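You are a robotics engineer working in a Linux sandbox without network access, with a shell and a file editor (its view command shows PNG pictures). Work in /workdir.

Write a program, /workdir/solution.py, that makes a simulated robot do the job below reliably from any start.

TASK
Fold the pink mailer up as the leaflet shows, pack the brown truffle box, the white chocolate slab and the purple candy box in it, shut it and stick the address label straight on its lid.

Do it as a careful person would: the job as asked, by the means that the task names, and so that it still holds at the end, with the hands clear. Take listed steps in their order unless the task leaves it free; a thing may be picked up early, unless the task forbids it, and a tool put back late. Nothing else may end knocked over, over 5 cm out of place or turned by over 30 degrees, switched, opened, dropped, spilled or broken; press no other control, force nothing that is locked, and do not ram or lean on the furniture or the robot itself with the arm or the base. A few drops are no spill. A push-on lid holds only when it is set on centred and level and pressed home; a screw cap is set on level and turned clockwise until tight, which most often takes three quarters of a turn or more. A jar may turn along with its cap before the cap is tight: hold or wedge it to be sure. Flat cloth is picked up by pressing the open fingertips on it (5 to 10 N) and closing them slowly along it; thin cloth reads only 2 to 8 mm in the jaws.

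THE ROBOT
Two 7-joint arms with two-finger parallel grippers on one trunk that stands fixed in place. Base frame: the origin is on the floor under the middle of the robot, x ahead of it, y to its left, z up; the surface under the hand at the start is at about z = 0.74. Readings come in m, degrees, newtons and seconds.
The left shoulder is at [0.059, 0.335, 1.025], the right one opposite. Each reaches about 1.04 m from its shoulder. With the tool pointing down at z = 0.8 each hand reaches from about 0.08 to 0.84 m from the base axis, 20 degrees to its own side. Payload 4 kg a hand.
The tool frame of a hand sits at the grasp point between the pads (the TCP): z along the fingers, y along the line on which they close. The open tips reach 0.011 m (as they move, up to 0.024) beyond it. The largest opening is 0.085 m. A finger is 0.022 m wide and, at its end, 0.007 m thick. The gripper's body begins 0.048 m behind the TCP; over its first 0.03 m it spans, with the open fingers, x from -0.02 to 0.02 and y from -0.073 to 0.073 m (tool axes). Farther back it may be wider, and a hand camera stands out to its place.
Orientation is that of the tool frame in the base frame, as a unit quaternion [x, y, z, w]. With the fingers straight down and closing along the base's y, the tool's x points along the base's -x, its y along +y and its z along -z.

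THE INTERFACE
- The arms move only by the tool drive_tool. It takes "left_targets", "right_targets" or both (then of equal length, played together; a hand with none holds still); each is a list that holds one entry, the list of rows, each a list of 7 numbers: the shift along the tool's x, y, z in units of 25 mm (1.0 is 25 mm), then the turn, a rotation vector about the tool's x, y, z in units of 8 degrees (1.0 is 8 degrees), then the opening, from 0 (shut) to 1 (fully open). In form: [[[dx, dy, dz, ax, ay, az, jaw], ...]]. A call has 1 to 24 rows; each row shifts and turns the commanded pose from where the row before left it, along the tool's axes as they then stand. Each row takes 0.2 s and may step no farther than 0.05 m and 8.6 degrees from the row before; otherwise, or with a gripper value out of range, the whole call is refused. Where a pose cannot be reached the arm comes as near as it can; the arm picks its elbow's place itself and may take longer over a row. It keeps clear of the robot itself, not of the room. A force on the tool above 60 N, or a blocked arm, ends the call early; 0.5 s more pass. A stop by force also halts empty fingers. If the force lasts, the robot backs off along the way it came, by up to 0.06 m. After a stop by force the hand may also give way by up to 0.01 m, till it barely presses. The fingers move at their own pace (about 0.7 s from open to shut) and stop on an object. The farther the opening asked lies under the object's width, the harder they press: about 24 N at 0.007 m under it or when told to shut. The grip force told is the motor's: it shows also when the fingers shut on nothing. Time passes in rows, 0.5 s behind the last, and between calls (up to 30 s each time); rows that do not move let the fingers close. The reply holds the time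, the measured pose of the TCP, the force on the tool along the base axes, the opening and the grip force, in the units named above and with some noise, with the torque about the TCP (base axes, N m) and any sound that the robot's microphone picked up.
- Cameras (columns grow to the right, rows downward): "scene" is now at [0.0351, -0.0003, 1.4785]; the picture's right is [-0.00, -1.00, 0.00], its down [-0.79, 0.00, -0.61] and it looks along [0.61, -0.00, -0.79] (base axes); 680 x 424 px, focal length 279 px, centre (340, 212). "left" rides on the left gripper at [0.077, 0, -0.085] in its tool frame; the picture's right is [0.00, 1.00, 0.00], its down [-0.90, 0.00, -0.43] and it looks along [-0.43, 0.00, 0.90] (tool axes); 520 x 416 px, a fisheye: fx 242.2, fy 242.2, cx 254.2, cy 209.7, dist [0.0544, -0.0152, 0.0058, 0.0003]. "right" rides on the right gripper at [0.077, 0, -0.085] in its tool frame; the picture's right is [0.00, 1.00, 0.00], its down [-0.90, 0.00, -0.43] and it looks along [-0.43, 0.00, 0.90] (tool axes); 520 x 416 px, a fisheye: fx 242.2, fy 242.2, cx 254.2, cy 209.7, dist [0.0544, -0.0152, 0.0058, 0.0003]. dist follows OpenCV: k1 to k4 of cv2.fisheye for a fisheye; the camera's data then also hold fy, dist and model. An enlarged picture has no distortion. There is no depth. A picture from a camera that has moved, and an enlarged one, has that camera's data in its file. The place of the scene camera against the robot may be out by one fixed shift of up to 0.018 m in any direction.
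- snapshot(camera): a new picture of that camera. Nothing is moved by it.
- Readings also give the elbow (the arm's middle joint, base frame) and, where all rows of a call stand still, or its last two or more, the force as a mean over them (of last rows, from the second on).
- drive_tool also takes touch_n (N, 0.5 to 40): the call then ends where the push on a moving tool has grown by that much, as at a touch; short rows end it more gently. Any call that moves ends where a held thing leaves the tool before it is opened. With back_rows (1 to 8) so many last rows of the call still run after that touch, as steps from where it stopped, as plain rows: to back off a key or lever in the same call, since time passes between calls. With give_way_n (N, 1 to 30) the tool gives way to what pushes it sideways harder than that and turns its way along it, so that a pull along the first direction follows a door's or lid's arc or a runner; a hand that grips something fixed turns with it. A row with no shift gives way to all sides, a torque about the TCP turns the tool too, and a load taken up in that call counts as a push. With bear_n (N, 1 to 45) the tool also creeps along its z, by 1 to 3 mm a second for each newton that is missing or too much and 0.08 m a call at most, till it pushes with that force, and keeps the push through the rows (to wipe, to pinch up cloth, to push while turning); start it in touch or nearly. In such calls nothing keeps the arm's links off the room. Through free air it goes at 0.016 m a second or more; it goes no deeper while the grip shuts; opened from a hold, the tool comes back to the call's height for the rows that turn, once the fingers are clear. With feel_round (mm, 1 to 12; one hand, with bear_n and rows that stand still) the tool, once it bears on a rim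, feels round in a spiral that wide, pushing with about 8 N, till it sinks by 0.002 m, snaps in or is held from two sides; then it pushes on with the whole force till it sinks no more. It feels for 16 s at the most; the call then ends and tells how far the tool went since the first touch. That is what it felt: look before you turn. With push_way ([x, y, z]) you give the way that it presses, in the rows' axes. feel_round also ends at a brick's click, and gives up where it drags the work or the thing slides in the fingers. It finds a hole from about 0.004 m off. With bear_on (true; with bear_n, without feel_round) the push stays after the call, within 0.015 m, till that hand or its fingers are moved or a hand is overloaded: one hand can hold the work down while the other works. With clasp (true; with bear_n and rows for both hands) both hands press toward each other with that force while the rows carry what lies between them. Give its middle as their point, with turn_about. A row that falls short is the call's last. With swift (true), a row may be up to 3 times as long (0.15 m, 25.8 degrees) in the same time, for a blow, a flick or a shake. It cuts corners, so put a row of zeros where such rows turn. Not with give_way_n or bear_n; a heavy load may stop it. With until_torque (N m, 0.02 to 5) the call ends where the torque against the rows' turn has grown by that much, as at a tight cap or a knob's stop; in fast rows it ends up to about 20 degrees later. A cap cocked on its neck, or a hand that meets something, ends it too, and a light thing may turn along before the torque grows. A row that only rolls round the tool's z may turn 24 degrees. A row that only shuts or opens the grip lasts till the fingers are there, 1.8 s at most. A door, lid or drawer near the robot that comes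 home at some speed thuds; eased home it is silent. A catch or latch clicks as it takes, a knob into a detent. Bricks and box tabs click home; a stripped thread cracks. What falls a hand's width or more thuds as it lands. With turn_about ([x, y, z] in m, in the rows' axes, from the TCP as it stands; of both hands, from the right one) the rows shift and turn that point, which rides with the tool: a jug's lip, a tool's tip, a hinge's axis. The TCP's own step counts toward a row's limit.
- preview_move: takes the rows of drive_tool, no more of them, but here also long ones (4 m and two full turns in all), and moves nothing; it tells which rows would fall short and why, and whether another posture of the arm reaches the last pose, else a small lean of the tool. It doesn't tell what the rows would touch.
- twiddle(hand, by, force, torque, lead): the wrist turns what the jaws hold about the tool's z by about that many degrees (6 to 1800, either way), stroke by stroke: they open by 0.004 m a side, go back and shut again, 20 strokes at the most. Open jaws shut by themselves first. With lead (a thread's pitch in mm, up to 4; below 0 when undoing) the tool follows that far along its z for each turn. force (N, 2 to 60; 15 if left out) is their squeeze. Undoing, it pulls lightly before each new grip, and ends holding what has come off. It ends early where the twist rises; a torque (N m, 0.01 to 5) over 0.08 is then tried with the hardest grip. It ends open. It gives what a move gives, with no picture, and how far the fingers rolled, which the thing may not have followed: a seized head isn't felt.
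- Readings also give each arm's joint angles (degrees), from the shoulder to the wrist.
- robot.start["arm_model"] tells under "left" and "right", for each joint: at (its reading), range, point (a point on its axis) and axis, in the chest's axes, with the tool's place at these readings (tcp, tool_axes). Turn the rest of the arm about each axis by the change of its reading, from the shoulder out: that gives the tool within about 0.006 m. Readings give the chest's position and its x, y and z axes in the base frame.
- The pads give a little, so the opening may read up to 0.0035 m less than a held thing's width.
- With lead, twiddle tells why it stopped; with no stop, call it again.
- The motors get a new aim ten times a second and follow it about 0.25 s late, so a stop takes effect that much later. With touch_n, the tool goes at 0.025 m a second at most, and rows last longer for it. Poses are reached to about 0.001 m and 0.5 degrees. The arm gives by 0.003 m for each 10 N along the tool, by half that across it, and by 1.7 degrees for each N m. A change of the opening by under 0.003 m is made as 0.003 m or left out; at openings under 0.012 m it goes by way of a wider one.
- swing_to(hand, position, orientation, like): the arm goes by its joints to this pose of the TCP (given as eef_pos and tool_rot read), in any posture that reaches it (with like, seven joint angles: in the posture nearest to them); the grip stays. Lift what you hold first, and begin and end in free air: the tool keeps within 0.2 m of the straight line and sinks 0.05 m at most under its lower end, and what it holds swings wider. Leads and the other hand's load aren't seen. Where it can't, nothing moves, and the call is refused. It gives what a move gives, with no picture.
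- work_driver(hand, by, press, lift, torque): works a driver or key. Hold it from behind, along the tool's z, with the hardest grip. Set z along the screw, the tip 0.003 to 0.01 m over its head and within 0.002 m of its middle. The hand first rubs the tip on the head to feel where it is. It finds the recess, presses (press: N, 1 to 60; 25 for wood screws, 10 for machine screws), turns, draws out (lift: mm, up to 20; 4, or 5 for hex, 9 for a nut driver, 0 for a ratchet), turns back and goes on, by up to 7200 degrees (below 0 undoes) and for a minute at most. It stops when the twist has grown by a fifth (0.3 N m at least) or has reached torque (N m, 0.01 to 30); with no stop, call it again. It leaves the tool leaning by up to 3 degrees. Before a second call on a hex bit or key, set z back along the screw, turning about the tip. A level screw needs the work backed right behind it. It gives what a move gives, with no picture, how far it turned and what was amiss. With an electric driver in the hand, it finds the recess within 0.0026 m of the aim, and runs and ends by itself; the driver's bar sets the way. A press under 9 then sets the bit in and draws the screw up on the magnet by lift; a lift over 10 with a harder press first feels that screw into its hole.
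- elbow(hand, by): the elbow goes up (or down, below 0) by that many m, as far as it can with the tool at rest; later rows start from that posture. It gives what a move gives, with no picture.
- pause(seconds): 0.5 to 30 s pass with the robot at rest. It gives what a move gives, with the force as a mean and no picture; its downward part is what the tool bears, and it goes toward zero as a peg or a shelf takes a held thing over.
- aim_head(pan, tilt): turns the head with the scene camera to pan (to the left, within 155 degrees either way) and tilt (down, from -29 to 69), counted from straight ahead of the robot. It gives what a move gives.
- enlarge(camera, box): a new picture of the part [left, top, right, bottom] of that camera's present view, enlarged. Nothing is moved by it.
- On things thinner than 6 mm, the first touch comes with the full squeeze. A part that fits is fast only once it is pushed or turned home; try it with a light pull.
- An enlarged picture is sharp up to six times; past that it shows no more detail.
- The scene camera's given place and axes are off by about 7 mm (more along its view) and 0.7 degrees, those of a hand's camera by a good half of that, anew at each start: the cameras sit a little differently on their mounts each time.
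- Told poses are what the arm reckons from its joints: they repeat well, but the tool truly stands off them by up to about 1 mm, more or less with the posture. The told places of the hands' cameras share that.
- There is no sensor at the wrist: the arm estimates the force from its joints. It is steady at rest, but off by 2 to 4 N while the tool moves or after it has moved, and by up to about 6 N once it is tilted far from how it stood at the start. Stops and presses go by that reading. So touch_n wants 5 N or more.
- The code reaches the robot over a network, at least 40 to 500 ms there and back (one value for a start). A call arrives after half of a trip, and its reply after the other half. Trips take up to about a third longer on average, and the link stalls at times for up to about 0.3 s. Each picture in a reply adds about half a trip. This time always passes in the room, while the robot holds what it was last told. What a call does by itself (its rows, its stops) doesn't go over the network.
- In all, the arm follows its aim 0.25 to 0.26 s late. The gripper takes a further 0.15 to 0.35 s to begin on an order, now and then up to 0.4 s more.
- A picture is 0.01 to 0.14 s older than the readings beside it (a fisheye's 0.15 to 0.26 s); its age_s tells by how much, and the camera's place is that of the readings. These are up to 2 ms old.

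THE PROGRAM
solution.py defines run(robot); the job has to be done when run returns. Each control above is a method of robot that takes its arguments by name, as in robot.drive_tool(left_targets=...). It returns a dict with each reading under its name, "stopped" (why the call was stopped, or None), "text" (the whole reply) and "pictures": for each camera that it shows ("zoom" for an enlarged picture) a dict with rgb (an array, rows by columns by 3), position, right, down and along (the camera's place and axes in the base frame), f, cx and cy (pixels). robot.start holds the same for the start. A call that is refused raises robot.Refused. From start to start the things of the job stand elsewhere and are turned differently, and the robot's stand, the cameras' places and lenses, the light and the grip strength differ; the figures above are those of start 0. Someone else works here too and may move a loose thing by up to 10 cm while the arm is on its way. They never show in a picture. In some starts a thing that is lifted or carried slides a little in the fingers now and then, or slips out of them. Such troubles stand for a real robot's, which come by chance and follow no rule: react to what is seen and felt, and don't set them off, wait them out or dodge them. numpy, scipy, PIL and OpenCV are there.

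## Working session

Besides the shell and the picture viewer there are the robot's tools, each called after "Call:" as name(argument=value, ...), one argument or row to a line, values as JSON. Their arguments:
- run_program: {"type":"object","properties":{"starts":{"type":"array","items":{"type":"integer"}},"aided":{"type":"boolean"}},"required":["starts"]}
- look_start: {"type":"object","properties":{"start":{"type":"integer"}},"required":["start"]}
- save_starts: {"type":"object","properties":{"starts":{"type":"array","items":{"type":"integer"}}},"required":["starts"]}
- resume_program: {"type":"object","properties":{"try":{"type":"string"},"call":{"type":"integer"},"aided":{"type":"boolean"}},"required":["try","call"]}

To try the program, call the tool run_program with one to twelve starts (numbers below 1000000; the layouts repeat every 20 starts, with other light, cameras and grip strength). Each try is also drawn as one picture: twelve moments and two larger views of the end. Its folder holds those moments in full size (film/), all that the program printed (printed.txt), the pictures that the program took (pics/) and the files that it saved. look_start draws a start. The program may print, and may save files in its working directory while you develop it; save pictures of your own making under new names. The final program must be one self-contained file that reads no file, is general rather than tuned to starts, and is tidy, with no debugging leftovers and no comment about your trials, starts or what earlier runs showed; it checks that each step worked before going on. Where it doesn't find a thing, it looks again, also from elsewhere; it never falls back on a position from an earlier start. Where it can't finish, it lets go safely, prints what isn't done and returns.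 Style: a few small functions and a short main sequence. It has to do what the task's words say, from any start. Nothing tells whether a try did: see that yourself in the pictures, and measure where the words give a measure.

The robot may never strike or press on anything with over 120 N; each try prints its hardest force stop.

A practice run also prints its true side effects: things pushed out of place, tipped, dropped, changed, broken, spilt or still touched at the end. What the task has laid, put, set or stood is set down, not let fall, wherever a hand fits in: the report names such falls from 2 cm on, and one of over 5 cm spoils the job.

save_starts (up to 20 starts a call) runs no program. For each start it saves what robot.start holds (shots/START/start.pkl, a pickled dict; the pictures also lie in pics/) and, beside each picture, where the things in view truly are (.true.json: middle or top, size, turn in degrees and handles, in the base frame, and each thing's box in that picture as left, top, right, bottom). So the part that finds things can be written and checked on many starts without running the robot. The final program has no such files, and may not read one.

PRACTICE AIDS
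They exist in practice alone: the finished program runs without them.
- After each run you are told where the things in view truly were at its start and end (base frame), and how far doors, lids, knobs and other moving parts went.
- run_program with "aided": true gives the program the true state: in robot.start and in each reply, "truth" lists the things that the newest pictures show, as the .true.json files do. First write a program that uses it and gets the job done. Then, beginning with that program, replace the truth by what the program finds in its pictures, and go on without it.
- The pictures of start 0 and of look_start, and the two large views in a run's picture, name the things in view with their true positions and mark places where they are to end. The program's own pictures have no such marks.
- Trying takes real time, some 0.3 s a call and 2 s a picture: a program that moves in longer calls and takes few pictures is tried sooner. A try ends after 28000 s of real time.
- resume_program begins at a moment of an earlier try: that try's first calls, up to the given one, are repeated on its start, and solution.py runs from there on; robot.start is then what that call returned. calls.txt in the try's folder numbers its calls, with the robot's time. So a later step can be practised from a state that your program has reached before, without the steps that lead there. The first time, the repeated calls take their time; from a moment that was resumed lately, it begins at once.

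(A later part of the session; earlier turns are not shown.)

```bash
cd /workdir && ls -la . src dev && cat mk.sh && wc -l src/*.py dev/*.py
```

```text
.:
total 104
drwxr-xr-x  9 agent agent  4096 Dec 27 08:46 .
drwxr-xr-x 22 root  root   4096 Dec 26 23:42 ..
drwxr-xr-x  2 agent agent  4096 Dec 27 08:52 dev
-rwxr-xr-x  1 agent agent   146 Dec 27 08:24 lg.sh
-rwxr-xr-x  1 agent agent   137 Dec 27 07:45 mk.sh
drwxr-xr-x  3 agent agent  4096 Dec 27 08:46 old
drwxr-xr-x  2 agent agent  4096 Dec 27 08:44 pics
drwxr-xr-x 70 agent agent  4096 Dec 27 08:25 runs
drwxr-xr-x 42 agent agent  4096 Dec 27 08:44 shots
-rw-r--r--  1 agent agent 46177 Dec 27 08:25 solution.py
drwxr-xr-x  2 agent agent  4096 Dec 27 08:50 src
drwxr-xr-x  3 agent agent  4096 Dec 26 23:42 start0

dev:
total 184
drwxr-xr-x 2 agent agent  4096 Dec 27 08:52 .
drwxr-xr-x 9 agent agent  4096 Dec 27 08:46 ..
-rw-r--r-- 1 agent agent   390 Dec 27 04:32 aim.py
-rw-r--r-- 1 agent agent 20216 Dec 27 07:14 b_fold_H.py
-rw-r--r-- 1 agent agent  4971 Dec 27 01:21 base.py
-rw-r--r-- 1 agent agent  3182 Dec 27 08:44 colours.py
-rw-r--r-- 1 agent agent  5760 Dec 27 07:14 dbg.py
-rw-r--r-- 1 agent agent   732 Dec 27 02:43 e.py
-rw-r--r-- 1 agent agent  2250 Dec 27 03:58 e1.py
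-rw-r--r-- 1 agent agent  1655 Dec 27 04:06 e2.py
-rw-r--r-- 1 agent agent   386 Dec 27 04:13 e3.py
-rw-r--r-- 1 agent agent   654 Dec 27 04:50 e4.py
-rw-r--r-- 1 agent agent   869 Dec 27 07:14 e5.py
-rw-r--r-- 1 agent agent   691 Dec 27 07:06 e6.py
-rw-r--r-- 1 agent agent  2719 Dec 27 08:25 e7.py
-rw-r--r-- 1 agent agent  2719 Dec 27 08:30 e7_ok.py
-rw-r--r-- 1 agent agent  3334 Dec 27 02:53 e_sides.py
-rw-r--r-- 1 agent agent  2501 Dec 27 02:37 e_walls.py
-rw-r--r-- 1 agent agent  8983 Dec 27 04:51 f_walls.py
-rw-r--r-- 1 agent agent 10837 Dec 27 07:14 fake.py
-rw-r--r-- 1 agent agent  1553 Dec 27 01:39 geo.py
-rw-r--r-- 1 agent agent  1263 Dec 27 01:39 kin.py
-rw-r--r-- 1 agent agent  1284 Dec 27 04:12 layouts.py
-rw-r--r-- 1 agent agent   988 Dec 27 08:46 p.py
-rw-r--r-- 1 agent agent   803 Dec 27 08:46 p1.py
-rw-r--r-- 1 agent agent  1069 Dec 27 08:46 p2.py
-rw-r--r-- 1 agent agent   691 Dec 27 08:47 p3.py
-rw-r--r-- 1 agent agent  1507 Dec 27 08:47 p4.py
-rw-r--r-- 1 agent agent  1205 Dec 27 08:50 p5.py
-rw-r--r-- 1 agent agent  1089 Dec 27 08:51 p6.py
-rw-r--r-- 1 agent agent  1233 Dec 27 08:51 p7.py
-rw-r--r-- 1 agent agent  1521 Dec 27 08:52 p8.py
-rw-r--r-- 1 agent agent  1820 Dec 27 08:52 p9.py
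-rw-r--r-- 1 agent agent   925 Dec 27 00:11 sheet.py
-rw-r--r-- 1 agent agent   287 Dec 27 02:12 times.sh
-rw-r--r-- 1 agent agent   905 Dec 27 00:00 vis.py

src:
total 68
drwxr-xr-x 2 agent agent  4096 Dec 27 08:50 .
drwxr-xr-x 9 agent agent  4096 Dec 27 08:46 ..
-rw-r--r-- 1 agent agent  7493 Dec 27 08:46 a_motion.py
-rw-r--r-- 1 agent agent 19963 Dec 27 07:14 b_fold.py
-rw-r--r-- 1 agent agent  3010 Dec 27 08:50 b_shape.py
-rw-r--r-- 1 agent agent  3428 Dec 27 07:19 c_pack.py
-rw-r--r-- 1 agent agent  9139 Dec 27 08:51 c_see.py
-rw-r--r-- 1 agent agent  5946 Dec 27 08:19 d_shut.py
-rw-r--r-- 1 agent agent   281 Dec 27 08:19 e_label.py
#!/bin/bash
cd /workdir; cat src/[a-e]_*.py dev/dbg.py "$@" > solution.py; python3 -c "import ast;ast.parse(open('solution.py').read())"
   192 src/a_motion.py
   385 src/b_fold.py
    55 src/b_shape.py
    69 src/c_pack.py
   164 src/c_see.py
   100 src/d_shut.py
     9 src/e_label.py
     7 dev/aim.py
   390 dev/b_fold_H.py
    92 dev/base.py
    43 dev/colours.py
    86 dev/dbg.py
    12 dev/e.py
    27 dev/e1.py
    27 dev/e2.py
     9 dev/e3.py
    14 dev/e4.py
    18 dev/e5.py
    12 dev/e6.py
    38 dev/e7.py
    38 dev/e7_ok.py
    50 dev/e_sides.py
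    34 dev/e_walls.py
   137 dev/f_walls.py
   162 dev/fake.py
    25 dev/geo.py
    25 dev/kin.py
    18 dev/layouts.py
    14 dev/p.py
    13 dev/p1.py
    16 dev/p2.py
     8 dev/p3.py
    23 dev/p4.py
    19 dev/p5.py
    17 dev/p6.py
    12 dev/p7.py
    20 dev/p8.py
    20 dev/p9.py
    15 dev/sheet.py
    19 dev/vis.py
  2434 total
```

```bash
cd /workdir && cat src/a_motion.py
```

```text
import re

import cv2
import numpy as np
from scipy.optimize import least_squares
from scipy.spatial.transform import Rotation

HANDS = ("left", "right")
DOWN = np.diag([-1.0, 1.0, -1.0])
TIP = 0.024                                   # shut fingertips beyond the TCP
OPEN = 0.085
SIDE = {"left": 1, "right": -1}
POSTURE = [-10, 25, -40, 85, 15, 80, 55]      # elbow up and out, wrist far from its stops
LOWEST_ROLL = {"left": -40.0, "right": -320.0}  # each wrist rolls through one turn from here


class Failed(Exception):
    """A step did not work and cannot be mended."""


def vec(*a):
    return np.array(a, float)


def unit(deg):
    return vec(np.cos(np.radians(deg)), np.sin(np.radians(deg)), 0)


def turn(axis, deg):
    return Rotation.from_rotvec(np.radians(deg) * np.asarray(axis, float)).as_matrix()


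def rz(deg):
    return turn((0, 0, 1), deg)


def wrap(deg, period=360):
    return (deg + period / 2) % period - period / 2


def other(hand):
    return HANDS[hand == "left"]


def attitude(roll, lean=0.0, toward=0.0):
    """Tool pointing down, rolled about the vertical, its wrist then leant toward an azimuth."""
    return turn(unit(toward + 90), lean) @ rz(roll) @ DOWN


def split_attitude(hand, R):
    """The lean (rotation vector) and the roll of an attitude, in degrees."""
    axis = np.cross((0, 0, 1), -R[:, 2])
    lean = axis / (np.linalg.norm(axis) + 1e-12) * np.degrees(np.arccos(np.clip(-R[2, 2], -1, 1)))
    flat = turn(lean, -1) @ R @ DOWN
    low = LOWEST_ROLL[hand]
    return lean, (np.degrees(np.arctan2(flat[1, 0], flat[0, 0])) - low) % 360 + low


def finger_reach(width):
    """How far the fingertips reach beyond the TCP at an opening."""
    return float(np.interp(width, [0, .02, .034, .05, .065, .075, .085],
                           [.024, .0238, .023, .0208, .0176, .0147, .011]))


def shoulder(hand):
    return vec(0.059, 0.335 * SIDE[hand], 1.025)


def strain(hand, wrist, near=0.29, far=0.69):
    """How far a wrist is from the span of distances to its shoulder in which the arm moves freely."""
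    reach = np.linalg.norm(wrist - shoulder(hand))
    return max(near - reach, 0, reach - far)


def wrist_at(pose):
    return pose[0] - 0.334 * pose[1][:, 2]


def viewing(hand, point, roll, distance):
    """An easy pose from which a hand's camera sees a point at a distance, clear of the open fingers."""
    x, y, _ = shoulder(hand) - point
    attitudes = [attitude(roll, lean, np.degrees(np.arctan2(y, x))) for lean in sorted(range(-20, 41, 4), key=abs)]
    poses = [(point - R @ (distance * vec(-0.225, 0, 0.974) + (0.077, 0, -0.109)), R, OPEN) for R in attitudes]
    return min(poses, key=lambda pose: strain(hand, wrist_at(pose), 0.47, 0.68))


class Frame:
    """A level frame on the board; it turns poses given in it into base-frame poses."""

    def __init__(self, origin, yaw):
        self.origin, self.yaw, self.R = np.array(origin, float), yaw, rz(yaw)

    def point(self, *p):
        return self.origin + self.R @ vec(*p)

    def local(self, p):
        return (np.asarray(p) - self.origin) @ self.R

    def pose(self, p, R, width=None, spot=(0, 0, TIP)):
        """The pose that puts a spot of the tool (its shut tip, by default) at p."""
        R = self.R @ R
        return self.point(*p) + R @ (vec(0, 0, TIP) - spot), R, width


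class Arms:
    """Moves the hands through poses (tip point, attitude, opening) and keeps the readings."""

    def __init__(self, robot):
        self.robot, self.read, self.aim, self.clicks = robot, {}, {}, 0
        self.note(robot.pause(seconds=0.5))
        for hand in HANDS:
            self.aim[hand] = (self.tip(hand), self.rot(hand), min(OPEN, self.width(hand)))

    def note(self, reply):
        self.read.update(reply)
        self.clicks += reply["text"].count("click")
        return reply

    def rot(self, hand):
        return Rotation.from_quat(self.read[hand + "_tool_rot"]).as_matrix()

    def tip(self, hand):
        return self.read[hand + "_eef_pos"] + TIP * self.rot(hand)[:, 2]

    def width(self, hand):
        return self.read[hand + "_gripper_width"]

    def force(self, hand):
        return vec(*self.read[hand + "_contact_force"])

    def steps(self, hand, way, step, swing):
        out, (p, R, width) = [], self.aim[hand]
        for goal in way:
            p1, R1, width = (new if new is not None else old for new, old in zip(goal, (p, R, width)))
            (lean, roll), (lean1, roll1) = split_attitude(hand, R), split_attitude(hand, R1)
            angle = np.hypot(np.linalg.norm(lean1 - lean), roll1 - roll)
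            n = int(np.ceil(max(np.linalg.norm(p1 - p) / step, angle / swing, 1) - 1e-6))
            for t in np.arange(1, n + 1) / n:
                out.append((p + t * (p1 - p),
                            turn(lean + t * (lean1 - lean), 1) @ rz(roll + t * (roll1 - roll)) @ DOWN, width))
            p, R = p1, R1
        return out

    def rows(self, hand, steps):
        out = []
        for p1, R1, width in steps:
            p, R, _ = self.aim[hand]
            shift = R.T @ (p1 - TIP * R1[:, 2] - p + TIP * R[:, 2]) / 0.025
            spin = Rotation.from_matrix(R.T @ R1).as_rotvec(degrees=True) / 8
            out.append([float(x) for x in (*shift, *spin, width / OPEN)])
            self.aim[hand] = (p1, R1, width)
        return out

    def move(self, ways, step=0.04, carrying=False, **options):
        """Plays a list of poses for each hand named; tells whether they all ran to their end."""
        swing = 20 if options.get("swift") else 7.5
        plans = {hand: self.steps(hand, way, step, swing) for hand, way in ways.items()}
        count = max(map(len, plans.values()))
        plans = {hand: plan + plan[-1:] * (count - len(plan)) for hand, plan in plans.items()}
        for first in range(0, count, 24):
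            targets = {hand + "_targets": [self.rows(hand, plan[first:first + 24])] for hand, plan in plans.items()}
            reply = self.note(self.robot.drive_tool(**targets, **options))
            halted = [h for h in HANDS if reply["stopped"] or h + " hand out of reach" in reply["text"]]
            for hand in halted:
                self.aim[hand] = (self.tip(hand), self.rot(hand), self.aim[hand][2])
            if "left the tool" in (reply["stopped"] or "") and not carrying:
                row = first + int(re.search(r"row (\d+)", reply["stopped"]).group(1)) - 1
                return self.move({hand: plan[row:] for hand, plan in plans.items()}, step, **options)
            if halted:
                return False
        return True

    def go(self, hand, *way, **options):
        return self.move({hand: way}, **options)

    def settle(self, hand, pose):
        """Swings a hand to a pose, its arm into the posture from which all later poses can be reached."""
        p, R, _ = pose
        self.note(self.robot.swing_to(hand=hand, position=(p - TIP * R[:, 2]).tolist(),
                                      orientation=Rotation.from_matrix(R).as_quat().tolist(), like=POSTURE))
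        self.aim[hand] = (self.tip(hand), self.rot(hand), self.aim[hand][2])

    def grip(self, hand, width):
        self.go(hand, (None, None, width))
        return self.width(hand)

    def shifted(self, hand, by, width=None):
        return self.aim[hand][0] + by, None, width

    def backed(self, hand, by, width=None):
        """The present pose, drawn back along the fingers."""
        return self.shifted(hand, -by * self.aim[hand][1][:, 2], width)
```

```bash
cd /workdir && cat src/b_shape.py src/c_see.py
```

```text
# The mailer's frame: origin under the middle of its floor, x toward the lid, y to the left.
CARD = 0.003
HALF_X, HALF_Y = 0.0565, 0.093        # hinges round the floor
WALL, BACK, LID, FLAP = 0.0625, 0.0635, 0.109, 0.056
OUTER, RIM, INNER = 0.063, 0.007, 0.061
EAR_Y, WING_Y = 0.090, 0.082
HEIGHT = 0.0668                       # of the shut mailer
BOARD, FEEDER = (0.46, 0.8, 0.008), (0.12, 0.118, 0.075)


def outline(*corners):
    """Points all along the edges of a polygon."""
    corners = np.array(corners, float)
    points = np.vstack([np.linspace(a, b, int(np.linalg.norm(b - a) / 0.006) + 1, endpoint=False)
                        for a, b in zip(corners, np.roll(corners, -1, 0))])
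    return np.c_[points, np.zeros(len(points))]


def mirrored(*half):
    return outline(*half, *[(x, -y) for x, y in half[::-1] if y])


def blank_panels():
    """Each panel's parent, its hinge's place and outward direction on that parent, and its outline."""
    panels = {"floor": (None, (0, 0), 0, mirrored((-HALF_X, HALF_Y), (HALF_X, HALF_Y))),
              "front": ("floor", (-HALF_X, 0), 180, mirrored((0, EAR_Y), (WALL, EAR_Y), (WALL, 0.01), (WALL - 0.007, 0.007), (WALL - 0.01, 0))),
              "back": ("floor", (HALF_X, 0), 0, mirrored((0, EAR_Y), (BACK, EAR_Y))),
              "lid": ("back", (BACK, 0), 0, mirrored((0, WING_Y), (LID, WING_Y))),
              "flap": ("lid", (LID, 0), 0, mirrored((0, 0.078), (0.034, 0.078), (0.049, 0.0715), (FLAP, 0.057)))}
    ear = vec((0, 0.0025), (0.051, 0.0025), (0.051, 0.044), (0.028, 0.058), (0, 0.06))
    wing = vec((0, 0.001), (0.018, 0.008), (0.035, 0.022), (0.053, 0.048), (0.053, 0.084), (0, 0.102))
    for hand, side in SIDE.items():
        panels.update({hand + " front ear": ("front", (0, -side * EAR_Y), -90 * side, outline(*ear * (1, side))),
                       hand + " back ear": ("back", (0, side * EAR_Y), 90 * side, outline(*ear * (1, -side))),
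                       hand + " wing": ("lid", (0, side * WING_Y), 90 * side, outline(*wing * (1, -side))),
                       hand + " outer": ("floor", (0, side * HALF_Y), 90 * side, mirrored((0, HALF_X), (OUTER, HALF_X))),
                       hand + " rim": (hand + " outer", (OUTER, 0), 0, mirrored((0, 0.054), (RIM, 0.054))),
                       hand + " inner": (hand + " rim", (RIM, 0), 0, mirrored((0, 0.053), (INNER, 0.0515)))})
    return panels


PANELS = blank_panels()


def faces(box, folds, eye):
    """The outlines of the panels' faces that are turned toward an eye, for angles of the creases."""
    places, out = {None: (box.point(0, 0, CARD / 2), box.R)}, []
    for name, (parent, (x, y), outward, points) in PANELS.items():
        p, R = places[parent]
        (c, s, _), (cf, sf, _) = unit(outward), unit(folds.get(name, 0))
        p, R = places[name] = p + R @ (x, y, 0), R @ vec((c * cf, -s, -c * sf), (s * cf, c, -s * sf), (sf, 0, cf))
        out.append(p + points @ R.T + R[:, 2] * np.copysign(CARD / 2, (eye - p) @ R[:, 2]))
    return out


class View:
    """A hand camera's fisheye picture, sorted by colour. A mount (m, degrees) mends the camera's told place."""

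    def __init__(self, pic, mount):
        self.pic = pic
        self.remount(mount)
        r, g, b = cv2.split(cv2.GaussianBlur(pic["rgb"].astype(np.float32), (0, 0), 0.7) + 4)
        red, blue = np.log(r / g), np.log(b / g)
        light = np.percentile(g[:240, 100:420], 80)
        self.magenta = r + b - 2 * g
        self.purple = (blue > 0.15) & (blue > 0.75 * red) & (red > 0.05) & (b > 50)
        self.teal = (red < -0.25) & (g > 50)
        self.brown = (((red > 0.35) & (blue < -0.22) & (g < 0.5 * light)) | (blue < -0.75)) & (r > 30)
        self.pink = (red + blue > 0.15) & (blue > -0.14) & (r > 45) & ~self.purple
        self.glare = (r > 250) & (blue > -0.09) & ~self.purple
        self.wood = (blue < -0.15) & (red > 0) & (g > 70) & ~self.brown
        self.dark = (g < 0.62 * light) & (blue > -0.3) & ~self.pink & ~self.purple & ~self.teal & ~self.brown
        self.white = (g > 110) & (abs(red + blue) < 0.15) & (blue > -0.25)

    def remount(self, mount):
        axes = np.stack([self.pic[key] for key in ("right", "down", "along")], 1)
        self.eye, self.axes = self.pic["position"] + axes @ mount[:3], axes @ turn(mount[3:], 1)

    def bent(self, angle):
        return angle * np.polyval([*self.pic["dist"][::-1], 1], angle ** 2)

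    def pixels(self, points):
        x, y, z = np.moveaxis((points - self.eye) @ self.axes, -1, 0)
        radius = np.hypot(x, y) + 1e-12
        scale = self.bent(np.minimum(np.arctan2(radius, z), 1.6)) / radius
        return np.stack([self.pic["cx"] + self.pic["f"] * scale * x, self.pic["cy"] + self.pic["fy"] * scale * y], -1)

    def ground(self, pixel, z):
        """Where the ray of a pixel meets a height."""
        way = (np.asarray(pixel) - (self.pic["cx"], self.pic["cy"])) / (self.pic["f"], self.pic["fy"])
        angles, radius = np.linspace(0, 1.6, 400), np.linalg.norm(way) + 1e-12
        angle = np.interp(radius, self.bent(angles), angles)
        ray = self.axes @ (*way * np.sin(angle) / radius, np.cos(angle))
        return self.eye + ray * (z - self.eye[2]) / min(ray[2], -0.05)

    def drawn(self, outlines):
        """The mask that these outlines fill."""
        mask = np.zeros(self.pink.shape, np.uint8)
        for points in outlines:
            cv2.fillPoly(mask, [np.round(self.pixels(points) * 8).astype(np.int32)], 1, shift=3)
        return mask


def sample(image, pixels):
    return cv2.remap(image.astype(np.float32), np.asarray(pixels, np.float32), None, cv2.INTER_LINEAR)


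def card_edges(view, outlines, span):
    """Finds the model's silhouette in a view: the points' numbers, their normals, and where the edges are seen."""
    mask = view.drawn(outlines)
    rings = [view.pixels(points) for points in outlines]
    pixels, along = np.vstack(rings), np.vstack([np.roll(ring, -1, 0) - np.roll(ring, 1, 0) for ring in rings])
    normals = along[:, ::-1] * (1, -1) / (np.linalg.norm(along, axis=1, keepdims=True) + 1e-9)

    def across(image, offsets):
        return sample(image, pixels[:, None] + normals[:, None] * np.asarray(offsets)[:, None])
    covered = across(mask, (-5, -2.5, 2.5, 5)) > 0.5
    behind, ahead = covered[:, :2].any(1), covered[:, 2:].any(1)
    normals[ahead] *= -1
    offsets = np.arange(-span, span + 0.1, 0.5)
    step = sum(across(view.magenta, offsets - by) - across(view.magenta, offsets + by) for by in (0.75, 1.5)) / 2
    free = ~(view.pink | view.dark | view.purple | view.brown)
    fits = (across(view.pink | view.glare, offsets - 2.5) > 0.5) & (across(free, offsets + 6) > 0.5) & (across(view.pink, offsets + 3) < 0.5)
    score = step * fits * (1 - 0.3 * abs(offsets) / span)
    best = np.argmax(score, 1)
    peak = np.maximum(step - 0.7 * score.max(1, keepdims=True), 1e-9) * (abs(offsets - offsets[best, None]) <= 1.5)
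    open_to_view = (behind != ahead) & (across(~view.dark, (-4, 6)).min(1) > 0.5)
    found = np.flatnonzero((behind != ahead) & (score.max(1) > 16))
    return found, normals[found], (pixels + normals * (peak @ offsets / peak.sum(1))[:, None])[found], open_to_view.sum()


def fit_mailer(views, box, folds, mount=None):
    """Fits the mailer's place, its loose creases (angle, spread) and, if given, the camera's mount to some views.

    Gives the place, the angles and the share of the silhouette in view that agrees with them."""
    loose = [name for name, (_, spread) in folds.items() if spread]
    spreads = vec(0.005, 0.005, 2, *[folds[name][1] for name in loose], *([0.004] * 3 + [0.4] * 3) * (mount is not None))

    def model(x):
        x = x * spreads
        angles = {name: angle for name, (angle, _) in folds.items()}
        angles.update({name: angles[name] + by for name, by in zip(loose, x[3:])})
        if mount is not None:
            mount[:] = x[-6:]
            for view in views:
                view.remount(mount)
        return Frame(box.origin + (x[0], x[1], 0), box.yaw + x[2]), angles

    def misses(x):
        place, angles = model(x)
        return np.hstack([((view.pixels(np.vstack(faces(place, angles, view.eye))[found]) - seen) * normals).sum(1)
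                          for view, (found, normals, seen, _) in zip(views, edges)])

    def cost(x, scale):
        miss = misses(x) / scale
        return np.r_[miss / (1 + miss ** 2) ** 0.4, x * np.r_[[0.3] * 3, [1] * (len(x) - 3)]]
    x = np.zeros(len(spreads))
    for span in (16, 10, 5, 3, 3):
        place, angles = model(x)
        edges = [card_edges(view, faces(place, angles, view.eye), span) for view in views]
        if min(len(found) for found, *_ in edges) < 20:
            return place, angles, 0.0
        x = least_squares(cost, x, args=(max(1.0, span / 4),), max_nfev=8).x
    return *model(x), float((abs(misses(x)) < 2).sum() / max(40, sum(edge[3] for edge in edges)))


def search_mailer(view, board, folds):
    """Places at which the mailer would cover the pink of a view, the likeliest first."""
    on_board = view.drawn([board.origin + mirrored((-0.22, 0.38), (0.22, 0.38))]) > 0
    seen = cv2.morphologyEx((view.pink | view.glare & on_board).astype(np.uint8), cv2.MORPH_OPEN, np.ones((3, 3)))
    count, labels = cv2.connectedComponents(cv2.dilate(seen, np.ones((5, 5))))
    seen = (labels == np.argmax(np.bincount(labels[on_board & (seen > 0)], minlength=count))) & (seen > 0)
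    angles, shown, out = {name: angle for name, (angle, _) in folds.items()}, ~view.dark, []

    def middle(mask):
        m = cv2.moments(mask.astype(np.uint8))
        return view.ground(vec(m["m10"], m["m01"]) / max(m["m00"], 1), board.origin[2])
    for yaw in range(0, 360, 10) if seen.any() else ():
        box = Frame(middle(seen), yaw)
        for _ in range(4):
            mask = (view.drawn(faces(box, angles, view.eye)) > 0) & shown
            box = Frame(box.origin + 0.9 * (middle(seen) - middle(mask)), yaw)
        out.append(((mask & seen).sum() / (mask | seen).sum(), box))
    return [box for _, box in sorted(out, key=lambda pair: -pair[0])]


def find_block(view, mask, size, z):
    """Blocks of a size, standing at height z, whose silhouettes or top faces match patches of a mask.

    Gives (misfit, place) pairs, the best first."""
    ways = np.array([unit(deg)[:2] for deg in range(0, 360, 15)]).T
    block = vec(*[(x, y, up) for up in (1, 0) for x in (-0.5, 0, 0.5) for y in (-0.5, 0.5)]) * size
    bridge = np.ones((int(np.clip(2.2 / (view.eye[2] - z), 5, 21)),) * 2)
    _, labels, stats, _ = cv2.connectedComponentsWithStats(cv2.dilate(mask.astype(np.uint8), bridge))
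    out = []
    for label in 1 + np.argsort(-stats[1:, 4])[:5]:
        patch = np.argwhere((labels == label) & mask)[:, ::-1]
        if len(patch) < 25:
            continue
        extent, start = (patch @ ways).max(0), view.ground(patch.mean(0), z + size[2])

        def misses(x, corners):
            return (view.pixels(vec(x[0], x[1], z) + corners @ rz(x[2]).T) @ ways).max(0) - extent - np.tanh(x[3]) - 1
        fit = min((least_squares(misses, (*start[:2], yaw, 0), x_scale=(0.01, 0.01, 10, 1), args=(corners,), loss="soft_l1", max_nfev=12)
                   for yaw in (0, 60, 120) for corners in (block, block[:6])), key=lambda fit: fit.cost)
        out.append((np.sqrt(np.mean(fit.fun ** 2)) / np.ptp(patch @ ways, axis=0).mean(), Frame((*fit.x[:2], z), fit.x[2])))
    return sorted(out, key=lambda pair: pair[0])


def find_board(views, z):
    """The board's middle: wood lies just inside its outline, and bare table just outside."""
    grid = np.stack(np.meshgrid(np.arange(0.1, 1.0, 0.005), np.arange(-0.7, 0.7, 0.005), z, indexing="ij"), -1)[:, :, 0]
    wood = sum(sample(1.0 * view.wood - ~(view.wood | view.pink | view.dark), view.pixels(grid)) for view in views)
    rows, columns = (round(side / 0.01) * 2 + 1 for side in BOARD[:2])
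    band = np.pad(np.pad(np.zeros((rows - 6, columns - 6)), 3, constant_values=1), 3, constant_values=-1)
    score = cv2.filter2D(wood, -1, band, borderType=cv2.BORDER_CONSTANT)
    return Frame(grid[np.unravel_index(score.argmax(), score.shape)], 0)
```

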